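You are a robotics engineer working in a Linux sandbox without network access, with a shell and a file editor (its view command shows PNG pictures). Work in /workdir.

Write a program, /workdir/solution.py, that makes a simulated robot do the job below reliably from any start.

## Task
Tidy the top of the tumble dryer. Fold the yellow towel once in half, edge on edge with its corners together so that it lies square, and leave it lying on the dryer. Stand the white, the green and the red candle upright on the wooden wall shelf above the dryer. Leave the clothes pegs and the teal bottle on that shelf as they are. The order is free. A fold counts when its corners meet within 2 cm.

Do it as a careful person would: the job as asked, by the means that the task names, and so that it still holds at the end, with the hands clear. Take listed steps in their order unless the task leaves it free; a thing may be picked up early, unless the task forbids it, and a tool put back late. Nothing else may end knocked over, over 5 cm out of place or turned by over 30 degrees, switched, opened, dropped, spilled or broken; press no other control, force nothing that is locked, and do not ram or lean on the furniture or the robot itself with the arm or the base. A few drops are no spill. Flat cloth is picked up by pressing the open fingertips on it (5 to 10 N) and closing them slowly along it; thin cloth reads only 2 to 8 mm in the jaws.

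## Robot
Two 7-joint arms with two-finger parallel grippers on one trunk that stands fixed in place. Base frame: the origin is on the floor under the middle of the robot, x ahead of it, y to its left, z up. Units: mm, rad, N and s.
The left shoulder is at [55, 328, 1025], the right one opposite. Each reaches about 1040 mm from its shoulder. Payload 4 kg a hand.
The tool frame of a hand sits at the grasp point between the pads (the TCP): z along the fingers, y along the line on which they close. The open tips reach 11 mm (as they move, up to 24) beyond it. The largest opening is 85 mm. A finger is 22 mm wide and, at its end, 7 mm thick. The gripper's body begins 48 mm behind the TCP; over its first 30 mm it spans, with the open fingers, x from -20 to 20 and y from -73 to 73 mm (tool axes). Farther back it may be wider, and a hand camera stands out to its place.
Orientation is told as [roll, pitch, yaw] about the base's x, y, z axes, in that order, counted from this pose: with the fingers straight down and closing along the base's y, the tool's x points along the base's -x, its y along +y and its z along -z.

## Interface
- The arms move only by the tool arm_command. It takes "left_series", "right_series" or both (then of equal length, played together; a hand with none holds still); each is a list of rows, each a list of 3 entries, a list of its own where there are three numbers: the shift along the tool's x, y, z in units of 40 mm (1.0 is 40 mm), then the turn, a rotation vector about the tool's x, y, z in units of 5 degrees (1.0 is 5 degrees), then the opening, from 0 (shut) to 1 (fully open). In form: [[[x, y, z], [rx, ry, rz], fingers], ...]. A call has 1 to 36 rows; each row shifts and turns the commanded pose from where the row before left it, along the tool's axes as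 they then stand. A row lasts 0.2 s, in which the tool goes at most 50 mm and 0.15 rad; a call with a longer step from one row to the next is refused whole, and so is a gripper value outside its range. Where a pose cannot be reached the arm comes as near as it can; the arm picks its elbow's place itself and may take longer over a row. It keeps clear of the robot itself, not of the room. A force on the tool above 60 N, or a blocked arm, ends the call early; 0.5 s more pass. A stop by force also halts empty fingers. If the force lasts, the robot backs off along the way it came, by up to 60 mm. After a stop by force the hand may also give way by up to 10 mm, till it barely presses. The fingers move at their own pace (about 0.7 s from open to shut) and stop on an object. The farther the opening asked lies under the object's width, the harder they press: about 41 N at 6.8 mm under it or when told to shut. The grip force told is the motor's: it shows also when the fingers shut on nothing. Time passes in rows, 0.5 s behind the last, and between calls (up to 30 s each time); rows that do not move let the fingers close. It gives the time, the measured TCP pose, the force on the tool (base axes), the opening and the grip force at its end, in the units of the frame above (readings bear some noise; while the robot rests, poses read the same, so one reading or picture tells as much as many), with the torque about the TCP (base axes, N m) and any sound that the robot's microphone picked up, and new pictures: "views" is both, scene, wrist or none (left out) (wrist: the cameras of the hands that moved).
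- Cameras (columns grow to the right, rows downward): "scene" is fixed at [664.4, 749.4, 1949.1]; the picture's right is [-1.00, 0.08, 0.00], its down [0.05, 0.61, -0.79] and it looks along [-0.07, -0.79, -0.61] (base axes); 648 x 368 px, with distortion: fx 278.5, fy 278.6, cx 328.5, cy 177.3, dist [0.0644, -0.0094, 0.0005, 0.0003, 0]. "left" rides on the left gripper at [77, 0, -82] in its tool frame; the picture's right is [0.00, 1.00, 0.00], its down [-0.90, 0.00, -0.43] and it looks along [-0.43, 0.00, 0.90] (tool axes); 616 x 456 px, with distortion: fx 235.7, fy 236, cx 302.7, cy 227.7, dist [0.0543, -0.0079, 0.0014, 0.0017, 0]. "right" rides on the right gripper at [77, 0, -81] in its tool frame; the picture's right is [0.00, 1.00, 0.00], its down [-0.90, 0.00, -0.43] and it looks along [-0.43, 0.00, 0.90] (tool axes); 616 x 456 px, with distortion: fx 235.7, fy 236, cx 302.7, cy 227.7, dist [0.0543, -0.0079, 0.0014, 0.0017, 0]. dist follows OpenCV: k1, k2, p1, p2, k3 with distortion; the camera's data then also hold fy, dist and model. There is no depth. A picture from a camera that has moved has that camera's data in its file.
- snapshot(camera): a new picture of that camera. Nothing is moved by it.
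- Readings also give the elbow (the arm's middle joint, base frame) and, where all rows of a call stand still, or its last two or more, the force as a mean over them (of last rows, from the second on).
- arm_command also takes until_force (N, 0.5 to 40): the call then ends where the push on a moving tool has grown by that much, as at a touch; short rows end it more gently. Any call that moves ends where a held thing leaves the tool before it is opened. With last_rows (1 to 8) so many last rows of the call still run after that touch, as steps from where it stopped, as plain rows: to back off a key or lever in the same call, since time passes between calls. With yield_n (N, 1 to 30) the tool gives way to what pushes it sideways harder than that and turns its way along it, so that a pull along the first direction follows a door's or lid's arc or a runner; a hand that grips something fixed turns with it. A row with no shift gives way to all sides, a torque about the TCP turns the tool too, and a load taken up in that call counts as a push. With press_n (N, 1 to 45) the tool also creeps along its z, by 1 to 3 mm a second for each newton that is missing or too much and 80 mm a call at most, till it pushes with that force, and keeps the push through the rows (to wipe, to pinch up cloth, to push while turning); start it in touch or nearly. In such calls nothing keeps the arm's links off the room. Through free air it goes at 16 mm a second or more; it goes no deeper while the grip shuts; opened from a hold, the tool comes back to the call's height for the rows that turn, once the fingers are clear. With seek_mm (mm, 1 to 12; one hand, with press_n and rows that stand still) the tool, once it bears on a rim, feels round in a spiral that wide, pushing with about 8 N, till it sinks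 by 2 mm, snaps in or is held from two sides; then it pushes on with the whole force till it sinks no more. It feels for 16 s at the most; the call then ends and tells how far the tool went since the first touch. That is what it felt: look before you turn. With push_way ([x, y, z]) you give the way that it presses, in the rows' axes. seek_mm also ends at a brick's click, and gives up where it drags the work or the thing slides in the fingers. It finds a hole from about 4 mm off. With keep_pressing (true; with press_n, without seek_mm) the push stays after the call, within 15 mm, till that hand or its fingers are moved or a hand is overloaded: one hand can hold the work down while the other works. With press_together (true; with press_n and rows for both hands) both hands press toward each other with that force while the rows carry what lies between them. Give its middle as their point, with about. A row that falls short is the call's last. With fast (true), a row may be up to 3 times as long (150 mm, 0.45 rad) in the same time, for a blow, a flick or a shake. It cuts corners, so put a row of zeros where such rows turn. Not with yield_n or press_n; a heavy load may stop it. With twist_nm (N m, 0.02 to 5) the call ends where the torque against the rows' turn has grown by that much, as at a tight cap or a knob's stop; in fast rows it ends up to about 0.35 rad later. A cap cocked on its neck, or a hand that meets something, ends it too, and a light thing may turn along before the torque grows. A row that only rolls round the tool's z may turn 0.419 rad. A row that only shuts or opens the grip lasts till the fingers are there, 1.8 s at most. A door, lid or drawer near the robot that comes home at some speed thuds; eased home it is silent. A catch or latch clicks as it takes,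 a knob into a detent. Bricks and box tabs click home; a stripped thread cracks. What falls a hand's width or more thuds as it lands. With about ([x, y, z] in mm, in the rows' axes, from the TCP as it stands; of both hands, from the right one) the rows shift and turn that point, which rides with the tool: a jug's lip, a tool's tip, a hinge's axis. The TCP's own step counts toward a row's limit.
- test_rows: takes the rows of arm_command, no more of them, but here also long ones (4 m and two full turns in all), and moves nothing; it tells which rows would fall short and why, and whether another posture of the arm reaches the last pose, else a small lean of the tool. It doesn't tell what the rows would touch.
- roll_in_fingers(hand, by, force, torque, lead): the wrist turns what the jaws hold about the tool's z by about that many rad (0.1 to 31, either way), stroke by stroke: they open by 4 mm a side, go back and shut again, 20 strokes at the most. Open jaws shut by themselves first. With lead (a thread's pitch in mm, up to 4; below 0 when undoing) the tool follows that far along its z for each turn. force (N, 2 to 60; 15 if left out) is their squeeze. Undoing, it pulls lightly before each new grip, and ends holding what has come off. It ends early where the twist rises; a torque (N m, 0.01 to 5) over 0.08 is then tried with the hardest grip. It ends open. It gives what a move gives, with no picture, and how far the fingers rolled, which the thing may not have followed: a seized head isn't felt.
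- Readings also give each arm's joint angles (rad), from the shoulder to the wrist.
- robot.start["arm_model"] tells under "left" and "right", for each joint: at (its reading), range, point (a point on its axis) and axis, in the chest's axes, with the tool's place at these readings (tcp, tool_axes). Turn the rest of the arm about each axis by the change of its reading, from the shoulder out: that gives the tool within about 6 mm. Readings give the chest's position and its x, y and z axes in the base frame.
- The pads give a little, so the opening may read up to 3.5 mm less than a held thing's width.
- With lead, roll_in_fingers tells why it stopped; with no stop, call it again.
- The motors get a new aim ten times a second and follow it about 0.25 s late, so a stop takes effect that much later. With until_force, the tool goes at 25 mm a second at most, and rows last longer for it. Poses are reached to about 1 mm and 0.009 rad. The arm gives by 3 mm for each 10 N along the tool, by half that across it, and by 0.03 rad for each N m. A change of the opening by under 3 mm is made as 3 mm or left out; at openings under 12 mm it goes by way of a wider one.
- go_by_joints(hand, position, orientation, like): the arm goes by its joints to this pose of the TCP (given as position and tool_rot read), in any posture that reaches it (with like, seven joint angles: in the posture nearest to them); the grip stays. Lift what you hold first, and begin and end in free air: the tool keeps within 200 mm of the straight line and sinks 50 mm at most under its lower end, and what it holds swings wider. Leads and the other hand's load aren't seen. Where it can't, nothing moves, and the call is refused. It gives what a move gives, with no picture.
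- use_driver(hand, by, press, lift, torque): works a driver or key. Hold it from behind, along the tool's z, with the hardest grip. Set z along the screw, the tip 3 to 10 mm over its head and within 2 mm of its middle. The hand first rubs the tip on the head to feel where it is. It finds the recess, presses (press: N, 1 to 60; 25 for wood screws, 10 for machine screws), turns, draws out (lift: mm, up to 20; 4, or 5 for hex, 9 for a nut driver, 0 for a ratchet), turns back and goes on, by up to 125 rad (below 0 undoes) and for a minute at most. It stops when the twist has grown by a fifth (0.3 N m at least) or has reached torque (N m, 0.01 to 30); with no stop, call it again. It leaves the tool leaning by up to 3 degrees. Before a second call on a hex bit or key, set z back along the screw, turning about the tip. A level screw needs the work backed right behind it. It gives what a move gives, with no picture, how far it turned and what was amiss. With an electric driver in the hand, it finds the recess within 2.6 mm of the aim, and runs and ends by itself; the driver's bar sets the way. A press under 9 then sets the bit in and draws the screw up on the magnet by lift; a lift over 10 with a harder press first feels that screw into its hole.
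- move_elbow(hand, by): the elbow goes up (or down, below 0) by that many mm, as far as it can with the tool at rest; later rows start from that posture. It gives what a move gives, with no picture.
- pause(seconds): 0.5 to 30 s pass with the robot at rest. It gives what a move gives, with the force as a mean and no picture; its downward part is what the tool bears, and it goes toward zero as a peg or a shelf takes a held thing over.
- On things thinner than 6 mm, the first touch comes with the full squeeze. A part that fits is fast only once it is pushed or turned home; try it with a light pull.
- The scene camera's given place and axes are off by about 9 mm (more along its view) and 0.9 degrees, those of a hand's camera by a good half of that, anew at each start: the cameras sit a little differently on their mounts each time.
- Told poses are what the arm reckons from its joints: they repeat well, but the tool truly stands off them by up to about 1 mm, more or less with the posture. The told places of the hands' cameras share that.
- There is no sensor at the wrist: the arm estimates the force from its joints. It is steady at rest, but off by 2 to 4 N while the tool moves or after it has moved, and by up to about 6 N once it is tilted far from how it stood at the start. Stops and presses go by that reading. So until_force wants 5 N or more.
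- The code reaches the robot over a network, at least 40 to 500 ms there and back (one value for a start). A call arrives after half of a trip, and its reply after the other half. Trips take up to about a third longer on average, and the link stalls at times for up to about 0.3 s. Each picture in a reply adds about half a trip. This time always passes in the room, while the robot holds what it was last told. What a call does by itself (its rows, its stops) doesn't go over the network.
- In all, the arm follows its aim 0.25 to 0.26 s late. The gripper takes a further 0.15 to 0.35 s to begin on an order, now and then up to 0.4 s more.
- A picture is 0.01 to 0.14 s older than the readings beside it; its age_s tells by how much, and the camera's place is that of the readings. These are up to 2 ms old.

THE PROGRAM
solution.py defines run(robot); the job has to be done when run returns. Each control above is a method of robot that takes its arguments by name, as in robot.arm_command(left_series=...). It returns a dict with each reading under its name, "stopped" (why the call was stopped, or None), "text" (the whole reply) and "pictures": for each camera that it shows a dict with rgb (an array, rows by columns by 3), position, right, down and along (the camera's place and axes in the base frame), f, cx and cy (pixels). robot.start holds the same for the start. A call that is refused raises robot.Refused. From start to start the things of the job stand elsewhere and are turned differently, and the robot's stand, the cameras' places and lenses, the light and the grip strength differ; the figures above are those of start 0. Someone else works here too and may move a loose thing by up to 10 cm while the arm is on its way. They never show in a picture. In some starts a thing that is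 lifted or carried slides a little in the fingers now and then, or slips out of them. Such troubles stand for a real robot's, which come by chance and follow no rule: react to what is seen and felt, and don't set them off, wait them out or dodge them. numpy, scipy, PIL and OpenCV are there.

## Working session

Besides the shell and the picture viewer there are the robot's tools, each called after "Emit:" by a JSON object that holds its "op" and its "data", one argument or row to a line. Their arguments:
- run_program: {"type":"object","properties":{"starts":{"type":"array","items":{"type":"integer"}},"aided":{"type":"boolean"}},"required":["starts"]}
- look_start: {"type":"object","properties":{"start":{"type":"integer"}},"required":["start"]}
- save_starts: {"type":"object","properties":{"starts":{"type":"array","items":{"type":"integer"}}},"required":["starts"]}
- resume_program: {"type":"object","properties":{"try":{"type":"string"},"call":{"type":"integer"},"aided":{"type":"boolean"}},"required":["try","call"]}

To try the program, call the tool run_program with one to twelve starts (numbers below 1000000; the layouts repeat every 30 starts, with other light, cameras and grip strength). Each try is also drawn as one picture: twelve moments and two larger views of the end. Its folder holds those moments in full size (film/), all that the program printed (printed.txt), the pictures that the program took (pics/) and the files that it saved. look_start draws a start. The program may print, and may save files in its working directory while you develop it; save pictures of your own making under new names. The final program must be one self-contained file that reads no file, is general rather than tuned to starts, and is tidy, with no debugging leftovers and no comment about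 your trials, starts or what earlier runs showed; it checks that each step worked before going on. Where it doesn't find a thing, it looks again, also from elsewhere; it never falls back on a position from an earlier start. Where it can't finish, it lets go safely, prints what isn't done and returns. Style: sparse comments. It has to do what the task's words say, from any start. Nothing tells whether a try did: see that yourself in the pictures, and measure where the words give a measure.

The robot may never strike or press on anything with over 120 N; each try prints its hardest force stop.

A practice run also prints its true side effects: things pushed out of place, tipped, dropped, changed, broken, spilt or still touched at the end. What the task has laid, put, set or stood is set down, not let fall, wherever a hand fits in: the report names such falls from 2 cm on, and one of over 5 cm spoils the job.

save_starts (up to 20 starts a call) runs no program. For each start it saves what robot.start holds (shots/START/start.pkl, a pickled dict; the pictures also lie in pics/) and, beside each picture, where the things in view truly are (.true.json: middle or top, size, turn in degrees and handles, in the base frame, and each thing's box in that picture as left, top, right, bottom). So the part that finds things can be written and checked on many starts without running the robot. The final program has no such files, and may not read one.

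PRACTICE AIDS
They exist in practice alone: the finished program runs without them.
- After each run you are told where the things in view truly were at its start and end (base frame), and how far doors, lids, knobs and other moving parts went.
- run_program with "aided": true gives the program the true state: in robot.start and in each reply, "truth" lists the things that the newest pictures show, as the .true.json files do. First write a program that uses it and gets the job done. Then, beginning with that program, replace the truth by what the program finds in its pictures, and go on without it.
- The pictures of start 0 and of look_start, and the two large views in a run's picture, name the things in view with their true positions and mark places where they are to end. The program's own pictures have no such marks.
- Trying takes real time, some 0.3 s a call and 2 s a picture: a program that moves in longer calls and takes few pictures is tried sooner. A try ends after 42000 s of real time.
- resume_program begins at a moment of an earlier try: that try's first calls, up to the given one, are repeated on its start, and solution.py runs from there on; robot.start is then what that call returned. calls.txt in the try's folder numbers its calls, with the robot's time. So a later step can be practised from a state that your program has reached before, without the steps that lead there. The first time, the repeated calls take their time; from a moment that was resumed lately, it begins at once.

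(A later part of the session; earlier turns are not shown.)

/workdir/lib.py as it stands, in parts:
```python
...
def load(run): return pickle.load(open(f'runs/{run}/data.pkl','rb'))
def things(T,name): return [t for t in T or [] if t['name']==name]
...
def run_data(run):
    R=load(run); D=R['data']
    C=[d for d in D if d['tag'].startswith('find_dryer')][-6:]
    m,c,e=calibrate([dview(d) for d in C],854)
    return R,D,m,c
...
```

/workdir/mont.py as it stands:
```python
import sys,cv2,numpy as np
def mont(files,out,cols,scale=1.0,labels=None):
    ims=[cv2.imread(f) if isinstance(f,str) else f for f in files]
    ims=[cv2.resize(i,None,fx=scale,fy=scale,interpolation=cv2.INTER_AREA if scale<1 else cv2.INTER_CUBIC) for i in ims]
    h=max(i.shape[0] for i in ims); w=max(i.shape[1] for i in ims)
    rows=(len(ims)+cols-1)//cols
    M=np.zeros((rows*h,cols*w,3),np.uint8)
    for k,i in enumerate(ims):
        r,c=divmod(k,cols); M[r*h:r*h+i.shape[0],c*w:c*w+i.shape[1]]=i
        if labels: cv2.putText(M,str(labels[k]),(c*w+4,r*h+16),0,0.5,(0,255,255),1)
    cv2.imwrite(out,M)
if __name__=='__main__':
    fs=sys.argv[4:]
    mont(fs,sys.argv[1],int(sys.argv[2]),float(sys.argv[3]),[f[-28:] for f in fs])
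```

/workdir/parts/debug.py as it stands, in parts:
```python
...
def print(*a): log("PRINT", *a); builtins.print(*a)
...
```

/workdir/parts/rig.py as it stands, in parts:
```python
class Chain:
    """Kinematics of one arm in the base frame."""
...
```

```bash
cd /workdir && cat parts/towel_see.py parts/candle_see.py parts/shelf_see.py
```

```text
def towel_outline(view, z):
    """Outline of the towel as points on the level z, and which of them are truly its edge; or None."""
    x, y = np.arange(250.0, 1000.0), np.arange(-750.0, 450.0)
    pixels = view.project(level(x, y, z))
    light, red, yellow = np.moveaxis(sample(view.tones, pixels), -1, 0)
    hue = (red > -0.12) & (red < 0.26) & (light > view.bright - 1.1)
    count, labels, stats, _ = cv2.connectedComponentsWithStats(
        grow(shrink(hue & (yellow > 0.2), 9), 9).astype(np.uint8))
    areas = stats[1:, cv2.CC_STAT_AREA]
    if count < 2 or areas.max() < 8000:
        return None
    core = labels == 1 + areas.argmax()
    around = grow(core, 31) & ~grow(core, 13) & (yellow < 0.15) & (light > view.bright - 0.6)
    if around.sum() < 200:
        return None
    cloth = grow(core, 13) & hue & (yellow > (np.median(yellow[core]) + np.median(yellow[around])) / 2)
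    contours, _ = cv2.findContours(cloth.astype(np.uint8), cv2.RETR_EXTERNAL, cv2.CHAIN_APPROX_NONE)
    cols, rows = max(contours, key=cv2.contourArea)[:, 0].T
    hidden = grow(grow(shrink(light < view.bright - 0.75, 7), 7) | (np.abs(red) > 0.4), 9)
    return np.column_stack([x[rows], y[cols]]), ~hidden[rows, cols]


def fit_line(points):
    """Unit normal and offset of the line through 2-D points."""
    middle = points.mean(0)
    normal = np.linalg.svd(points - middle, full_matrices=False)[2][1]
    return normal, normal @ middle


def towel_corners(view, z):
    """Corners near-left, near-right, far-right and far-left on the level z; NaN where one is not seen."""
    corners = np.full((4, 3), np.nan)
    found = towel_outline(view, z)
    if found is None:
        return corners
    points, real = found
    for k, way in enumerate([(-1, 1), (-1, -1), (1, -1), (1, 1)]):
        at = np.argmax(points @ way)
        legs = [(at + sign * np.arange(8, 40)) % len(points) for sign in (1, -1)]
        if not real[at] or min(real[leg].mean() for leg in legs) < 0.7:
            continue
        (a, p), (b, q) = [fit_line(points[leg[real[leg]]]) for leg in legs]
        if abs(a @ b) < 0.45:
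            corner = np.linalg.solve([a, b], [p, q])
            if np.linalg.norm(corner - points[at]) < 10:
                corners[k] = [*corner, z]
    return corners


def calibrate(views, z):
    """Fits a camera's mount to the towel's corners in several views: mount, corners and misfit in pixels."""
    for view in views:
        view.correct(np.zeros(6))
    guesses = np.array([towel_corners(view, z) for view in views])
    seen = ~np.isnan(guesses[..., 0])
    if seen.sum() < 10 or seen.sum(0).min() < 1:
        return None
    pixels = [view.project(guess[mask]) for view, guess, mask in zip(views, guesses, seen)]

    def misses(values):
        corners = np.column_stack([values[7:].reshape(4, 2), np.full(4, values[6])])
        errors = []
        for view, target, mask in zip(views, pixels, seen):
            view.correct(values[:6])
            errors.append((view.project(corners[mask]) - target).ravel() / 0.6)
        return np.r_[values[:3] / 4, values[3:6] / 0.007, (values[6] - z) / 2, np.concatenate(errors)]

    first = np.r_[np.zeros(6), z, np.nanmedian(guesses[..., :2], 0).ravel()]
    fit = least_squares(misses, first, x_scale=np.r_[np.ones(3), np.full(3, 0.003), np.ones(9)], loss="soft_l1", f_scale=2)
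    misfit = 0.6 * np.sqrt(np.mean(misses(fit.x)[7:] ** 2))
    return fit.x[:6], np.column_stack([fit.x[7:].reshape(4, 2), np.full(4, fit.x[6])]), misfit


def wax(view, colour):
    """Where a picture has the colour of that candle."""
    if colour == "red":
        return (view.red > 0.3) & (view.red > 3 * view.yellow + 0.2)
    if colour == "green":
        return (view.red < -0.25) & (view.yellow > 0.0)
    return (np.abs(view.red) < 0.2) & (np.abs(view.yellow) < 0.2) & (view.light > view.bright - 0.8)


def candle_outline(view, centres, axis):
    """Pixels and normals along the visible edges of candles at these centres, and pixels inside them."""
    to_camera = view.origin - centres
    height = to_camera @ axis
    front = to_camera - height[:, None] * axis
    distance = np.linalg.norm(front, axis=1, keepdims=True) + 1e-6
    front = front / distance
    side = np.cross(axis, front)
    graze = np.arccos(np.minimum(CANDLE_RADIUS / distance, 0.99))
    sign = np.where(height > 0, 1.0, -1.0)[:, None]
    t = np.linspace(-1, 1, 8)[None]

    def wall(angle, along, radius=CANDLE_RADIUS - 0.5):
        ring = np.cos(angle)[..., None] * front[:, None] + np.sin(angle)[..., None] * side[:, None]
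        return centres[:, None] + radius * ring + (along * CANDLE_HEIGHT / 2)[..., None] * axis

    behind = np.pi + 0.9 * t * (np.pi - graze)
    rims = [(0.9 * t * graze, -sign), (0.9 * t * graze, sign),
            (np.where(np.abs(height[:, None]) > CANDLE_HEIGHT / 2, behind, 0.8 * t * graze), sign)]
    curves = [wall(graze, 0.9 * t), wall(-graze, 0.9 * t)] + [wall(a, 0.99 * end, CANDLE_RADIUS - 1.5) for a, end in rims]
    pixels = view.project(np.stack(curves, 1))
    normals = np.gradient(pixels, axis=2)[..., ::-1] * [1, -1]
    normals /= np.linalg.norm(normals, axis=-1, keepdims=True) + 1e-6
    normals *= np.maximum(1, 300 / np.linalg.norm(to_camera, axis=1))[:, None, None, None]
    pixels, normals = pixels.reshape(len(centres), -1, 2), normals.reshape(len(centres), -1, 2)
    middle = view.project(centres)[:, None]
    return pixels, normals, middle + 0.8 * (pixels - middle)


def candle_score(views, colour, centres, axis):
    """How well a candle at each centre explains the pictures, from 0 to 1."""
    edges = fill = seen = 0
    for view in views:
        pixels, normals, inside = candle_outline(view, centres, axis)
        clear = sample(view.clear, pixels)
        across = np.linalg.norm(sample(view.tones, pixels + normals) - sample(view.tones, pixels - normals), axis=-1)
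        along = normals[..., ::-1] * [1, -1]
        noise = np.linalg.norm(sample(view.tones, pixels + along) - sample(view.tones, pixels - along), axis=-1)
        step = np.maximum(across - noise, 0)
        edges = edges + (clear * step / (step + (0.03 if colour == "white" else 0.12))).sum(1)
        fill = fill + (clear * sample(wax(view, colour) | (view.clear < 0.5), inside)).sum(1)
        seen = seen + clear.sum(1)
    seen = np.maximum(seen, 16 * len(views))
    return edges / seen * (fill / seen) ** 2


def spread(middle, reach, step):
    """Points of a level grid around middle."""
    steps = np.arange(-reach, reach + 1e-6, step)
    return level(middle[0] + steps, middle[1] + steps, middle[2]).reshape(-1, 3)


def find_candle(views, colour, middle, reach, axis=UP, step=4.0):
    """The best place for that candle within reach of middle, on its level, and the score there."""
    centres = spread(middle, reach, step)
    likely = sum(np.where(sample(view.clear, view.project(centres)) > 0.5,
                          sample(wax(view, colour), view.project(centres)) - 0.5, 0) for view in views) >= 0
    if not likely.any():
        return np.array(middle, float), 0.0
    centres = centres[likely]
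    scores = np.concatenate([candle_score(views, colour, part, axis)
                             for part in np.array_split(centres, 1 + len(centres) // 3000)])
    centres = np.concatenate([spread(c, step / 2, step / 6) for c in centres[np.argsort(-scores)[:12]]])
    scores = candle_score(views, colour, centres, axis)
    return centres[scores.argmax()], float(scores.max())


def find_held(view, colour, tcp):
    """How far the candle's foot is under the TCP, and the score."""
    hangs = np.arange(GRIP_HEIGHT - 6, CANDLE_HEIGHT + 8)
    centres = np.array([spread(tcp + (CANDLE_HEIGHT / 2 - hang) * UP, 3, 1.5) for hang in hangs])
    scores = candle_score([view], colour, centres.reshape(-1, 3), UP).reshape(len(hangs), -1).max(1)
    return hangs[scores.argmax()], float(scores.max())


def find_lying(views, colour, middle, reach, headings=np.arange(0, 180, 12), step=6.0):
    """Centre, axis and score of that candle on its side."""
    centre, score, heading = max(((*find_candle(views, colour, middle, reach, ahead(h), step), h) for h in headings),
                                 key=lambda fit: fit[1])
    if step > 3:
        return find_lying(views, colour, centre, 6, heading + np.arange(-10, 11, 2), 3.0)
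    return centre, ahead(heading), score


def wick_sign(views, centre, axis):
    """Above 0 where the wick is at the end that axis points to, below 0 at the other; 0 where no end is seen."""
    verdict = 0.0
    for view in views:
        side = np.sign((view.origin - centre) @ axis)
        face = centre + side * CANDLE_HEIGHT / 2 * axis
        stem = face + side * np.linspace(2, 8, 5)[:, None] * axis
        if side * unit(view.origin - face) @ axis < 0.12 or sample(view.clear, view.project(stem)).min() < 0.5:
            continue
        thin = cv2.morphologyEx(view.light, cv2.MORPH_BLACKHAT, np.ones((7, 7), np.uint8))
        shifts = level(np.arange(-5.0, 6), np.arange(-5.0, 6), 0).reshape(-1, 1, 3)[..., :2]
        darkness = sample(thin, view.project(stem) + shifts).mean(1).max()
        log("wick", side, darkness)
        verdict += side * np.clip(darkness - 0.2, -0.15, 0.3)
    return verdict


def wood(view):
    return (view.red > 0.25) & (view.red < 0.95) & (view.yellow > 0.05)


def shelf_height(views):
    """The level at which the wood's grain agrees between the views, and how well."""
    grains = []
    for view in views:
        usable = shrink(wood(view) & (view.clear > 0.5), 3)
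        fine = np.clip(view.light - cv2.GaussianBlur(view.light, (0, 0), 5), -0.08, 0.08)
        grains.append(np.dstack([fine * usable, usable]))
    x, y = np.arange(600.0, 1000.0, 4), np.arange(-900.0, 300.0, 2)

    def agreement(z):
        maps = [sample(grain, view.project(level(x, y, z))) for view, grain in zip(views, grains)]
        pairs = [(a[..., 0] * b[..., 1], b[..., 0] * a[..., 1]) for a, b in zip(maps, maps[1:])]
        return sum((a * b).sum() for a, b in pairs) / (1 + sum((a * a + b * b).sum() / 2 for a, b in pairs))

    top = min(view.origin[2] for view in views) - 80
    z = max(np.arange(top - 320, top, 4.0), key=agreement)
    z = max(z + np.arange(-3, 3.1), key=agreement)
    return z, agreement(z)


def footprint(tcp, heading, opening):
    """Level points that the hand sweeps as it comes along heading to tcp (arrays of poses allowed)."""
    along = np.arange(20.0, -200, -10)
    half = opening / 2 + np.interp(-along, [-20, 10, 30, 48, 130, 150], [8, 12, 24, 32, 32, 15])
    along, across = np.tile(along, 5), np.concatenate([half * part for part in (-1, -0.5, 0, 0.5, 1)])
    angle = np.radians(heading)[..., None]
    cos, sin = np.cos(angle), np.sin(angle)
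    return tcp[..., None, :2] + np.stack([along * cos - across * sin, along * sin + across * cos], -1)


class Shelf:
    """Map of the shelf's top: how far each cell is from the edge or a thing, and from a tall thing."""

    CELL = 2.0

    def __init__(self, views, z):
        self.z = z
        self.x, self.y = np.arange(300.0, 1050.0, self.CELL), np.arange(-1000.0, 400.0, self.CELL)
        flat = np.zeros((len(self.x), len(self.y)), bool)
        taken, votes = flat.copy(), np.zeros(flat.shape)
        for view in views:
            top, under = (view.project(level(self.x, self.y, h)) for h in (z, z - BOARD))
            seen = sample(wood(view) & (view.clear > 0.5), top) > 0.5
            votes += seen & (sample(wood(view), under) > 0.5)
            flat |= seen
            hollow = cv2.morphologyEx(sample(view.light, top), cv2.MORPH_BLACKHAT, np.ones((1, 15), np.uint8))
            taken |= (hollow > 0.3) & shrink(sample(view.clear, top) > 0.5, 5)
        board = shrink(grow(votes > len(views) / 2, 5), 5)
        spans = np.array([(rows[0], rows[-1]) for rows in map(np.flatnonzero, board.T)
                          if 50 < len(rows) < 200 and rows[-1] - rows[0] < len(rows) + 3])
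        if len(spans) < 50:
            raise Trouble("the shelf's board was not made out")
        rows = np.median(spans, 0).astype(int)
        self.front = self.x[rows[0]]
        depth = np.zeros_like(board)
        depth[rows[0]:rows[-1] + 1] = True
        self.room = self.distance(~(depth & flat) | grow(shrink(taken, 2), 3))
        tall = grow(shrink(depth & ~flat, 11), 13)
        tall[rows[-1] + 3:] = True
        self.headroom = self.distance(tall)

    def distance(self, mask):
        return self.CELL * cv2.distanceTransform((~mask).astype(np.uint8), cv2.DIST_L2, 5)

    def lookup(self, table, points):
        return sample(table, (points[..., 1::-1] - [self.y[0], self.x[0]]) / self.CELL)

    def choose_place(self, chain, standing, count):
        """Place and heading for the next candle, leaving room for count of them where that can be done."""
        places = level(self.front + np.array([34, 42, 50, 58, 70, 85, 100, 120, 140]), self.y[::3], self.z).reshape(-1, 3)
        places = np.repeat(places[self.lookup(self.room, places) > CANDLE_RADIUS + 2], 5, axis=0)
        skews = np.tile([0, -10, 10, -20, 20], len(places) // 5)
        headings = chain.heading(places) + skews
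        along = np.array([aim(heading, GRIP_DIP)[:, 2] for heading in headings]).reshape(-1, 3)
        prints = footprint(places, headings, RELEASE)
        spare = np.min([self.lookup(self.room, places) - CANDLE_RADIUS, self.lookup(self.headroom, prints).min(-1),
                        2 * (FARTHEST - chain.stretch(places + (GRIP_HEIGHT + 14) * UP, along))], axis=0)

        def beside(candle):
            return np.minimum(np.linalg.norm(prints - candle[:2], axis=-1).min(-1) - CANDLE_RADIUS,
                              np.linalg.norm(places[:, :2] - candle[:2], axis=-1) - 2 * CANDLE_RADIUS)

        for candle in standing:
            spare = np.minimum(spare, beside(candle))
        x, y, bent = places[:, 0], places[:, 1], 2 * np.abs(skews)
        for wanted in range(count, 0, -1):
            for margin in (20, 16, 13, 10, 7, 4):
                for cost in (bent + x - y, bent + x + y, bent / 4 - y, bent / 4 + y, bent / 4 - x - y, bent / 4 - x + y):
                    left, chosen = spare, []
                    while len(chosen) < wanted and left.max(initial=0) >= margin:
                        chosen.append(np.argmin(np.where(left >= margin, cost, np.inf)))
                        left = np.minimum(left, beside(places[chosen[-1]]))
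                    if len(chosen) == wanted:
                        return places[chosen[0]], headings[chosen[0]]
        raise Trouble("no free place on the shelf is within reach")
```

```bash
cd /workdir && cat lib.py rep.py t10.py; ls; ls runs runs/012 runs/012/* | head -80
```

```text
import pickle,json,glob,time,sys
exec(''.join(open(f'parts/{n}.py').read() for n in ('base','rig','view','towel_see','candle_see','shelf_see') if glob.glob(f'parts/{n}.py')))
from mont import mont
np.set_printoptions(precision=1,suppress=True,linewidth=200)
def load(run): return pickle.load(open(f'runs/{run}/data.pkl','rb'))
def things(T,name): return [t for t in T or [] if t['name']==name]
Z6=np.zeros(6)
def dview(d,m=Z6,w=85): return View(d['pic'],*d['pose'],d.get('w',w),m)
def sview(s,k,m=Z6):
    st=pickle.load(open(f'shots/{s}/start.pkl','rb')); return View(st['pictures'][k],np.array(st[k+'_position']),from_rpy(st[k+'_tool_rot']),85,m)
def draw(d,v,cs=(),axis=UP):
    im=d['pic']['rgb'][:,:,::-1].copy(); im[...,0][v.clear<0.5]|=128
    for c in cs:
        for p in candle_outline(v,c[None],axis)[0][0]: cv2.circle(im,(int(round(p[0])),int(round(p[1]))),1,(255,255,0),-1)
    return im
def run_data(run):
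    R=load(run); D=R['data']
    C=[d for d in D if d['tag'].startswith('find_dryer')][-6:]
    m,c,e=calibrate([dview(d) for d in C],854)
    return R,D,m,c
def log(*a): print(*[round(float(x),2) if isinstance(x,(float,np.floating)) else x for x in a])
import sys,glob,re,numpy as np,ast
for d in sorted(glob.glob(f'runs/{sys.argv[1]}_start*'),key=lambda d:int(d.split('start')[1])):
    L=open(d+'/log.txt').read().splitlines()
    g=lambda k:[l.split() for l in L if l.startswith(k+' ')]
    lo=lambda k:min([float(l[-1]) for l in g(k)] or [9])
    tw=[m for l in L for m in re.findall(r'\[\[\d+, -?\d+, \d+\], \[.*?\], \[.*?\], \[.*?\], [\d.]+\]',l)]
    o=''
    if tw:
        t=ast.literal_eval(tw[-1]); c=np.array(t[:4]); o=f"L{(c[3]-c[0]).tolist()} R{(c[2]-c[1]).tolist()} d={max(np.linalg.norm(c[3]-c[0]),np.linalg.norm(c[2]-c[1])):.0f}"
    print(d[5:],'sv',lo('survey'),'hov',lo('hover'),'in',lo('in'),'held',lo('held'),[l[2] for l in g('held')],'st',lo('stands'),[' '.join(l[1:3]) for l in g('pinch')],o,[l[6:70] for l in L if l.startswith('PRINT')],L[-1])
from lib import *
for s,col in ((2,'white'),(10,'red'),(5,'white'),(24,'red'),(42,'green')):
    R_,D,m,c=run_data(f'012_start{s}'); mid=c.mean(0)-4*UP
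    S=[d for d in D if 'survey_candles' in d['tag']]
    for Sd in ([S[-3:]] if s in(2,10) else [S[:3],S[-3:]]):
        V=[dview(d,m) for d in Sd]
        t=time.time(); up=find_candle(V,col,mid+[40,0,44.5],340); ly=find_lying(V,col,mid+[40,0,27],340)
        print(s,col,up,ly,[(t['centre'],t['tilt']) for t in things(Sd[0]['truth'],'pillar candle') if t['centre'][2]<1000],round(time.time()-t,1))
        if s in (2,10): print(wick_sign(V,ly[0],ly[1]))
build.py
cs.py
exp1.py
exp2.py
exp3.py
exp4.py
keys.py
kin_test.py
lib.py
mk3.py
mont.py
parts
pics
rep.py
runs
shots
solution.py
start0
summ.py
t1.py
t10.py
t2.py
t3.py
t4.py
t5.py
t6.py
t7.py
t8.py
t9.py
v
vd.py
vw.py
runs:
003_start0
004_start2
005_start2
006_start2
006_start4
006_start5
006_start6
007_start2
007_start4
007_start5
007_start6
008_start1
008_start12
008_start26
008_start3
009_start2
009_start4
009_start5
009_start6
010_start14
010_start3
010_start36
010_start6
011_start0
011_start1
011_start12
011_start27
012_start10
012_start11
012_start13
012_start14
012_start17
012_start2
012_start24
012_start25
012_start3
012_start42
012_start5
012_start7ls: cannot access 'runs/012': No such file or directory
ls: cannot access 'runs/012/*': No such file or directory
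```

```bash
cd /workdir && ls runs/012_start2 runs/012_start2/film; grep -n "PRINT\|slip\|left the\|leaves" runs/012_start2/log.txt runs/012_start10/log.txt runs/011_start1/log.txt | cut -c1-520; python - <<'E'
from lib import *
R=load('012_start2'); ch=Chain(R['start'],'right'); print(ch.hand,ch.upper,ch.fore,ch.shoulder)
for d in R['data']:
    print(d['n'],d['tag'],[(np.round(t['centre']).tolist(),t['tilt']) for t in things(d['truth'],'pillar candle')])
print(R['data'][10]['truth'])
E
```

```text
runs/012_start2:
calls.txt
data.pkl
film
film.png
log.txt
pics
printed.txt
solution.py

runs/012_start2/film:
00_0s.png
01_21s.png
02_37s.png
03_58s.png
04_80s.png
05_103s.png
06_119s.png
07_148s.png
08_184s.png
09_224s.png
10_254s.png
11_298s.png
runs/012_start2/log.txt:44:# 38 shelve_candles>pick arm_c 85.4 ([768.4, -60.0, 1010.9], 29.5, [-1.2, -2.2, 2.4], [0.4, 0.8, 0.0, 1.9, -0.0, -1.1, -0.0]) stopped in row 5 (right hand): the held thing left the tool; the commanded pose is now the measured one [[[376, 109, 853], [374, -235, 853], [715, -243, 853], [717, 100, 853], 854.0], (810, 165, 894, 0), (819, -275, 894, 0), (775, -60, 894, 0)]
runs/012_start2/log.txt:45:PRINT With the red candle: stopped in row 5 (right hand): the held thing left the tool; the commanded pose is now the measured one
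runs/012_start2/log.txt:101:# 80 shelve_candles>pick arm_c 173.3 ([812.6, 165.5, 1029.1], 1.7, [-3.7, -2.4, 3.4], [0.6, 1.0, -0.0, 1.3, 0.0, -0.7, -0.0]) stopped in row 5 (right hand): the held thing left the tool; the commanded pose is now the measured one [[[376, 109, 853], [374, -235, 853], [715, -243, 853], [717, 100, 853], 854.0], (841, 122, 877, 90), (819, -275, 894, 0), (758, -245, 1494, 0)]
runs/012_start2/log.txt:102:PRINT With the white candle: stopped in row 5 (right hand): the held thing left the tool; the commanded pose is now the measured one
runs/012_start2/log.txt:146:PRINT shelve_candles: no candle to take was seen
runs/012_start10/log.txt:77:# 63 shelve_candles>shelve arm_c 149.7 ([636.8, -347.2, 1185.8], 0.0, [-1.1, -1.2, -1.4], [0.0, 0.1, 0.0, 2.3, -0.0, -0.8, 0.0]) stopped in row 9 (right hand): the held thing left the tool; the commanded pose is now the measured one [[[376, 109, 853], [374, -235, 853], [715, -243, 853], [717, 100, 853], 854.0], (757, -250, 1494, 0), (837, -47, 894, 0), (608, -261, 879, 88)]
runs/012_start10/log.txt:78:PRINT With the red candle: stopped in row 9 (right hand): the held thing left the tool; the commanded pose is now the measured one
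runs/012_start10/log.txt:126:PRINT Missed the red
runs/012_start10/log.txt:142:PRINT Missed the red
runs/012_start10/log.txt:158:PRINT Missed the red
runs/012_start10/log.txt:174:PRINT Missed the red
runs/011_start1/log.txt:107:# 86 shelve_candles>pick arm_c 194.2 ([846.0, -67.3, 1023.9], 30.7, [0.0, -4.0, 0.2], [0.3, 0.9, -0.0, 1.6, -0.0, -0.9, 0.0]) stopped in row 5 (right hand): the held thing left the tool; the commanded pose is now the measured one [[[426, -91, 853], [424, -435, 853], [765, -443, 853], [767, -100, 853], 854.0], (849, -67, 894, 0), (774, -431, 1494, 0), (787, -558, 1494, 0)]
runs/011_start1/log.txt:108:PRINT With the white candle: stopped in row 5 (right hand): the held thing left the tool; the commanded pose is now the measured one
309.5039418165785 420.86826917694805 314.4601246581194 [  55.  -328.2 1024.8]
4 find_dryer>look_from [([810.0, 165.0, 894.0], 0), ([819.0, -275.0, 894.0], 0), ([769.0, -59.0, 894.0], 0)]
6 find_dryer>look_from [([810.0, 165.0, 894.0], 0), ([819.0, -275.0, 894.0], 0), ([769.0, -59.0, 894.0], 0)]
8 find_dryer>look_from [([810.0, 165.0, 894.0], 0), ([819.0, -275.0, 894.0], 0), ([769.0, -59.0, 894.0], 0)]
10 find_dryer>look_from [([810.0, 165.0, 894.0], 0), ([819.0, -275.0, 894.0], 0), ([769.0, -59.0, 894.0], 0)]
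12 find_dryer [([810.0, 165.0, 894.0], 0), ([819.0, -275.0, 894.0], 0), ([769.0, -59.0, 894.0], 0)]
14 find_dryer [([810.0, 165.0, 894.0], 0), ([819.0, -275.0, 894.0], 0), ([769.0, -59.0, 894.0], 0)]
16 find_dryer [([810.0, 165.0, 894.0], 0), ([819.0, -275.0, 894.0], 0), ([769.0, -59.0, 894.0], 0)]
19 shelve_candles>map_shelf>look_from [([810.0, 165.0, 894.0], 0), ([819.0, -275.0, 894.0], 0), ([769.0, -59.0, 894.0], 0)]
21 shelve_candles>map_shelf>look_from [([810.0, 165.0, 894.0], 0), ([819.0, -275.0, 894.0], 0), ([769.0, -59.0, 894.0], 0)]
23 shelve_candles>map_shelf>look_from [([810.0, 165.0, 894.0], 0), ([819.0, -275.0, 894.0], 0), ([769.0, -59.0, 894.0], 0)]
26 shelve_candles>survey_candles>look_from [([810.0, 165.0, 894.0], 0), ([819.0, -275.0, 894.0], 0), ([769.0, -59.0, 894.0], 0)]
28 shelve_candles>survey_candles>look_from [([810.0, 165.0, 894.0], 0), ([819.0, -275.0, 894.0], 0), ([769.0, -59.0, 894.0], 0)]
30 shelve_candles>survey_candles>look_from [([810.0, 165.0, 894.0], 0), ([819.0, -275.0, 894.0], 0), ([769.0, -59.0, 894.0], 0)]
33 shelve_candles>pick>look_from [([810.0, 165.0, 894.0], 0), ([819.0, -275.0, 894.0], 0), ([769.0, -59.0, 894.0], 0)]
35 shelve_candles>pick [([810.0, 165.0, 894.0], 0), ([819.0, -275.0, 894.0], 0), ([769.0, -59.0, 894.0], 0)]
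44 shelve_candles>survey_candles>look_from [([810.0, 165.0, 894.0], 0), ([819.0, -275.0, 894.0], 0), ([775.0, -60.0, 894.0], 0)]
46 shelve_candles>survey_candles>look_from [([810.0, 165.0, 894.0], 0), ([819.0, -275.0, 894.0], 0), ([775.0, -60.0, 894.0], 0)]
48 shelve_candles>survey_candles>look_from [([810.0, 165.0, 894.0], 0), ([819.0, -275.0, 894.0], 0), ([775.0, -60.0, 894.0], 0)]
51 shelve_candles>pick>look_from [([810.0, 165.0, 894.0], 0), ([819.0, -275.0, 894.0], 0), ([775.0, -60.0, 894.0], 0)]
53 shelve_candles>pick [([810.0, 165.0, 894.0], 0), ([819.0, -275.0, 894.0], 0), ([775.0, -60.0, 894.0], 0)]
58 shelve_candles>shelve [([810.0, 165.0, 894.0], 0), ([819.0, -275.0, 894.0], 0), ([632.0, -262.0, 1532.0], 0)]
64 shelve_candles>shelve>look_from [([810.0, 165.0, 894.0], 0), ([819.0, -275.0, 894.0], 0), ([758.0, -245.0, 1494.0], 0)]
68 shelve_candles>survey_candles>look_from [([810.0, 165.0, 894.0], 0), ([819.0, -275.0, 894.0], 0), ([758.0, -245.0, 1494.0], 0)]
70 shelve_candles>survey_candles>look_from [([810.0, 165.0, 894.0], 0), ([819.0, -275.0, 894.0], 0), ([758.0, -245.0, 1494.0], 0)]
72 shelve_candles>survey_candles>look_from [([810.0, 165.0, 894.0], 0), ([819.0, -275.0, 894.0], 0), ([758.0, -245.0, 1494.0], 0)]
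75 shelve_candles>pick>look_from [([810.0, 165.0, 894.0], 0), ([819.0, -275.0, 894.0], 0), ([758.0, -245.0, 1494.0], 0)]
77 shelve_candles>pick [([810.0, 165.0, 894.0], 0), ([819.0, -275.0, 894.0], 0), ([758.0, -245.0, 1494.0], 0)]
86 shelve_candles>survey_candles>look_from [([839.0, 119.0, 877.0], 90), ([819.0, -275.0, 894.0], 0), ([758.0, -245.0, 1494.0], 0)]
88 shelve_candles>survey_candles>look_from [([839.0, 119.0, 877.0], 90), ([819.0, -275.0, 894.0], 0), ([758.0, -245.0, 1494.0], 0)]
90 shelve_candles>survey_candles>look_from [([839.0, 119.0, 877.0], 90), ([819.0, -275.0, 894.0], 0), ([758.0, -245.0, 1494.0], 0)]
93 shelve_candles>pick>look_from [([839.0, 119.0, 877.0], 90), ([819.0, -275.0, 894.0], 0), ([758.0, -245.0, 1494.0], 0)]
95 shelve_candles>pick [([839.0, 119.0, 877.0], 90), ([819.0, -275.0, 894.0], 0), ([758.0, -245.0, 1494.0], 0)]
100 shelve_candles>shelve [([839.0, 119.0, 877.0], 90), ([629.0, -343.0, 1538.0], 1), ([758.0, -245.0, 1494.0], 0)]
106 shelve_candles>shelve>look_from [([839.0, 119.0, 877.0], 90), ([757.0, -347.0, 1494.0], 0), ([758.0, -245.0, 1494.0], 0)]
110 shelve_candles>survey_candles>look_from [([839.0, 119.0, 877.0], 90), ([757.0, -347.0, 1494.0], 0), ([758.0, -245.0, 1494.0], 0)]
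112 shelve_candles>survey_candles>look_from [([839.0, 119.0, 877.0], 90), ([757.0, -347.0, 1494.0], 0), ([758.0, -245.0, 1494.0], 0)]
114 shelve_candles>survey_candles>look_from [([839.0, 119.0, 877.0], 90), ([757.0, -347.0, 1494.0], 0), ([758.0, -245.0, 1494.0], 0)]
116 fold_towel>survey_towel>look_from [([839.0, 119.0, 877.0], 90), ([757.0, -347.0, 1494.0], 0), ([758.0, -245.0, 1494.0], 0)]
118 fold_towel>survey_towel>look_from [([839.0, 119.0, 877.0], 90), ([757.0, -347.0, 1494.0], 0), ([758.0, -245.0, 1494.0], 0)]
120 fold_towel>survey_towel>look_from [([839.0, 119.0, 877.0], 90), ([757.0, -347.0, 1494.0], 0), ([758.0, -245.0, 1494.0], 0)]
122 fold_towel>survey_towel>look_from [([839.0, 119.0, 877.0], 90), ([757.0, -347.0, 1494.0], 0), ([758.0, -245.0, 1494.0], 0)]
126 fold_towel [([839.0, 119.0, 877.0], 90), ([757.0, -347.0, 1494.0], 0), ([758.0, -245.0, 1494.0], 0)]
131 fold_towel [([839.0, 119.0, 877.0], 90), ([757.0, -347.0, 1494.0], 0), ([758.0, -245.0, 1494.0], 0)]
134 fold_towel [([839.0, 119.0, 877.0], 90), ([757.0, -347.0, 1494.0], 0), ([758.0, -245.0, 1494.0], 0)]
140 fold_towel>look_from [([839.0, 119.0, 877.0], 90), ([757.0, -347.0, 1494.0], 0), ([758.0, -245.0, 1494.0], 0)]
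142 fold_towel>look_from [([839.0, 119.0, 877.0], 90), ([757.0, -347.0, 1494.0], 0), ([758.0, -245.0, 1494.0], 0)]
144 fold_towel>look_from [([839.0, 119.0, 877.0], 90), ([757.0, -347.0, 1494.0], 0), ([758.0, -245.0, 1494.0], 0)]
[{'name': 'face towel', 'centre': [550.0, -71.0, 853.0], 'corners': [[717.0, 100.0, 853.0], [376.0, 109.0, 853.0], [374.0, -235.0, 853.0], [715.0, -243.0, 853.0]], 'top_z': 854.0, 'own_corners': [[376.0, 109.0, 853.0], [374.0, -235.0, 853.0], [715.0, -243.0, 853.0], [717.0, 100.0, 853.0]], 'lies_open': 1.0}, {'name': 'tumble dryer top', 'top': [585.0, -70.0, 850.0], 'size': [580.0, 550.0], 'yaw': -90.0}, {'name': 'pillar candle', 'centre': [810.0, 165.0, 894.0], 'size': [54.0, 54.0, 89.0], 'yaw': -126.0, 'tilt': 0, 'foot_top_z': [850.0, 939.0]}, {'name': 'laundry shelf', 'top': [800.0, -290.0, 1450.0], 'size': [800.0, 180.0], 'yaw': -90.0}, {'name': 'pillar candle', 'centre': [819.0, -275.0, 894.0], 'size': [54.0, 54.0, 89.0], 'yaw': 24.0, 'tilt': 0, 'foot_top_z': [850.0, 939.0]}, {'name': 'pillar candle', 'centre': [769.0, -59.0, 894.0], 'size': [54.0, 54.0, 89.0], 'yaw': 117.0, 'tilt': 0, 'foot_top_z': [850.0, 939.0]}, {'name': 'tumble dryer water tank', 'centre': [368.0, 118.0, 768.0], 'handles': [[272.0, 120.0, 751.0]], 'moves': 'slides', 'axis': [-1.0, 0.0, 0.0], 'now': 0.0, 'shut_open': [0.0, 200.0]}, {'name': 'tumble dryer program dial', 'centre': [286.0, -65.0, 776.0], 'handles': [[284.0, -65.0, 776.0]], 'moves': 'turns', 'axis': [1.0, 0.0, 0.0], 'pivot': [296.0, -65.0, 776.0], 'now': -0.0, 'shut_open': [0.0, 315.0]}, {'name': 'clothes peg', 'centre': [790.0, -188.0, 1455.0], 'size': [72.0, 12.0, 10.0], 'yaw': -1.0, 'tilt': 0, 'foot_top_z': [1450.0, 1460.0]}, {'name': 'clothes peg', 'centre': [788.0, -149.0, 1455.0], 'size': [72.0, 12.0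, 10.0], 'yaw': 3.0, 'tilt': 0, 'foot_top_z': [1450.0, 1460.0]}]
```

```bash
cd /workdir && cat mont.py; python - <<'E'
from lib import *
import cv2
ims=[]
for s in (2,10):
    R_,D,m,c=run_data(f'012_start{s}')
    S=[d for d in D if 'survey_candles' in d['tag']][-3:]
    ims+= [d['pic']['rgb'][:,:,::-1] for d in S]
cv2.imwrite('v/ly.png',np.vstack([np.hstack(ims[:3]),np.hstack(ims[3:])]))
E
```

```text
import sys,cv2,numpy as np
def mont(files,out,cols,scale=1.0,labels=None):
    ims=[cv2.imread(f) if isinstance(f,str) else f for f in files]
    ims=[cv2.resize(i,None,fx=scale,fy=scale,interpolation=cv2.INTER_AREA if scale<1 else cv2.INTER_CUBIC) for i in ims]
    h=max(i.shape[0] for i in ims); w=max(i.shape[1] for i in ims)
    rows=(len(ims)+cols-1)//cols
    M=np.zeros((rows*h,cols*w,3),np.uint8)
    for k,i in enumerate(ims):
        r,c=divmod(k,cols); M[r*h:r*h+i.shape[0],c*w:c*w+i.shape[1]]=i
        if labels: cv2.putText(M,str(labels[k]),(c*w+4,r*h+16),0,0.5,(0,255,255),1)
    cv2.imwrite(out,M)
if __name__=='__main__':
    fs=sys.argv[4:]
    mont(fs,sys.argv[1],int(sys.argv[2]),float(sys.argv[3]),[f[-28:] for f in fs])
```

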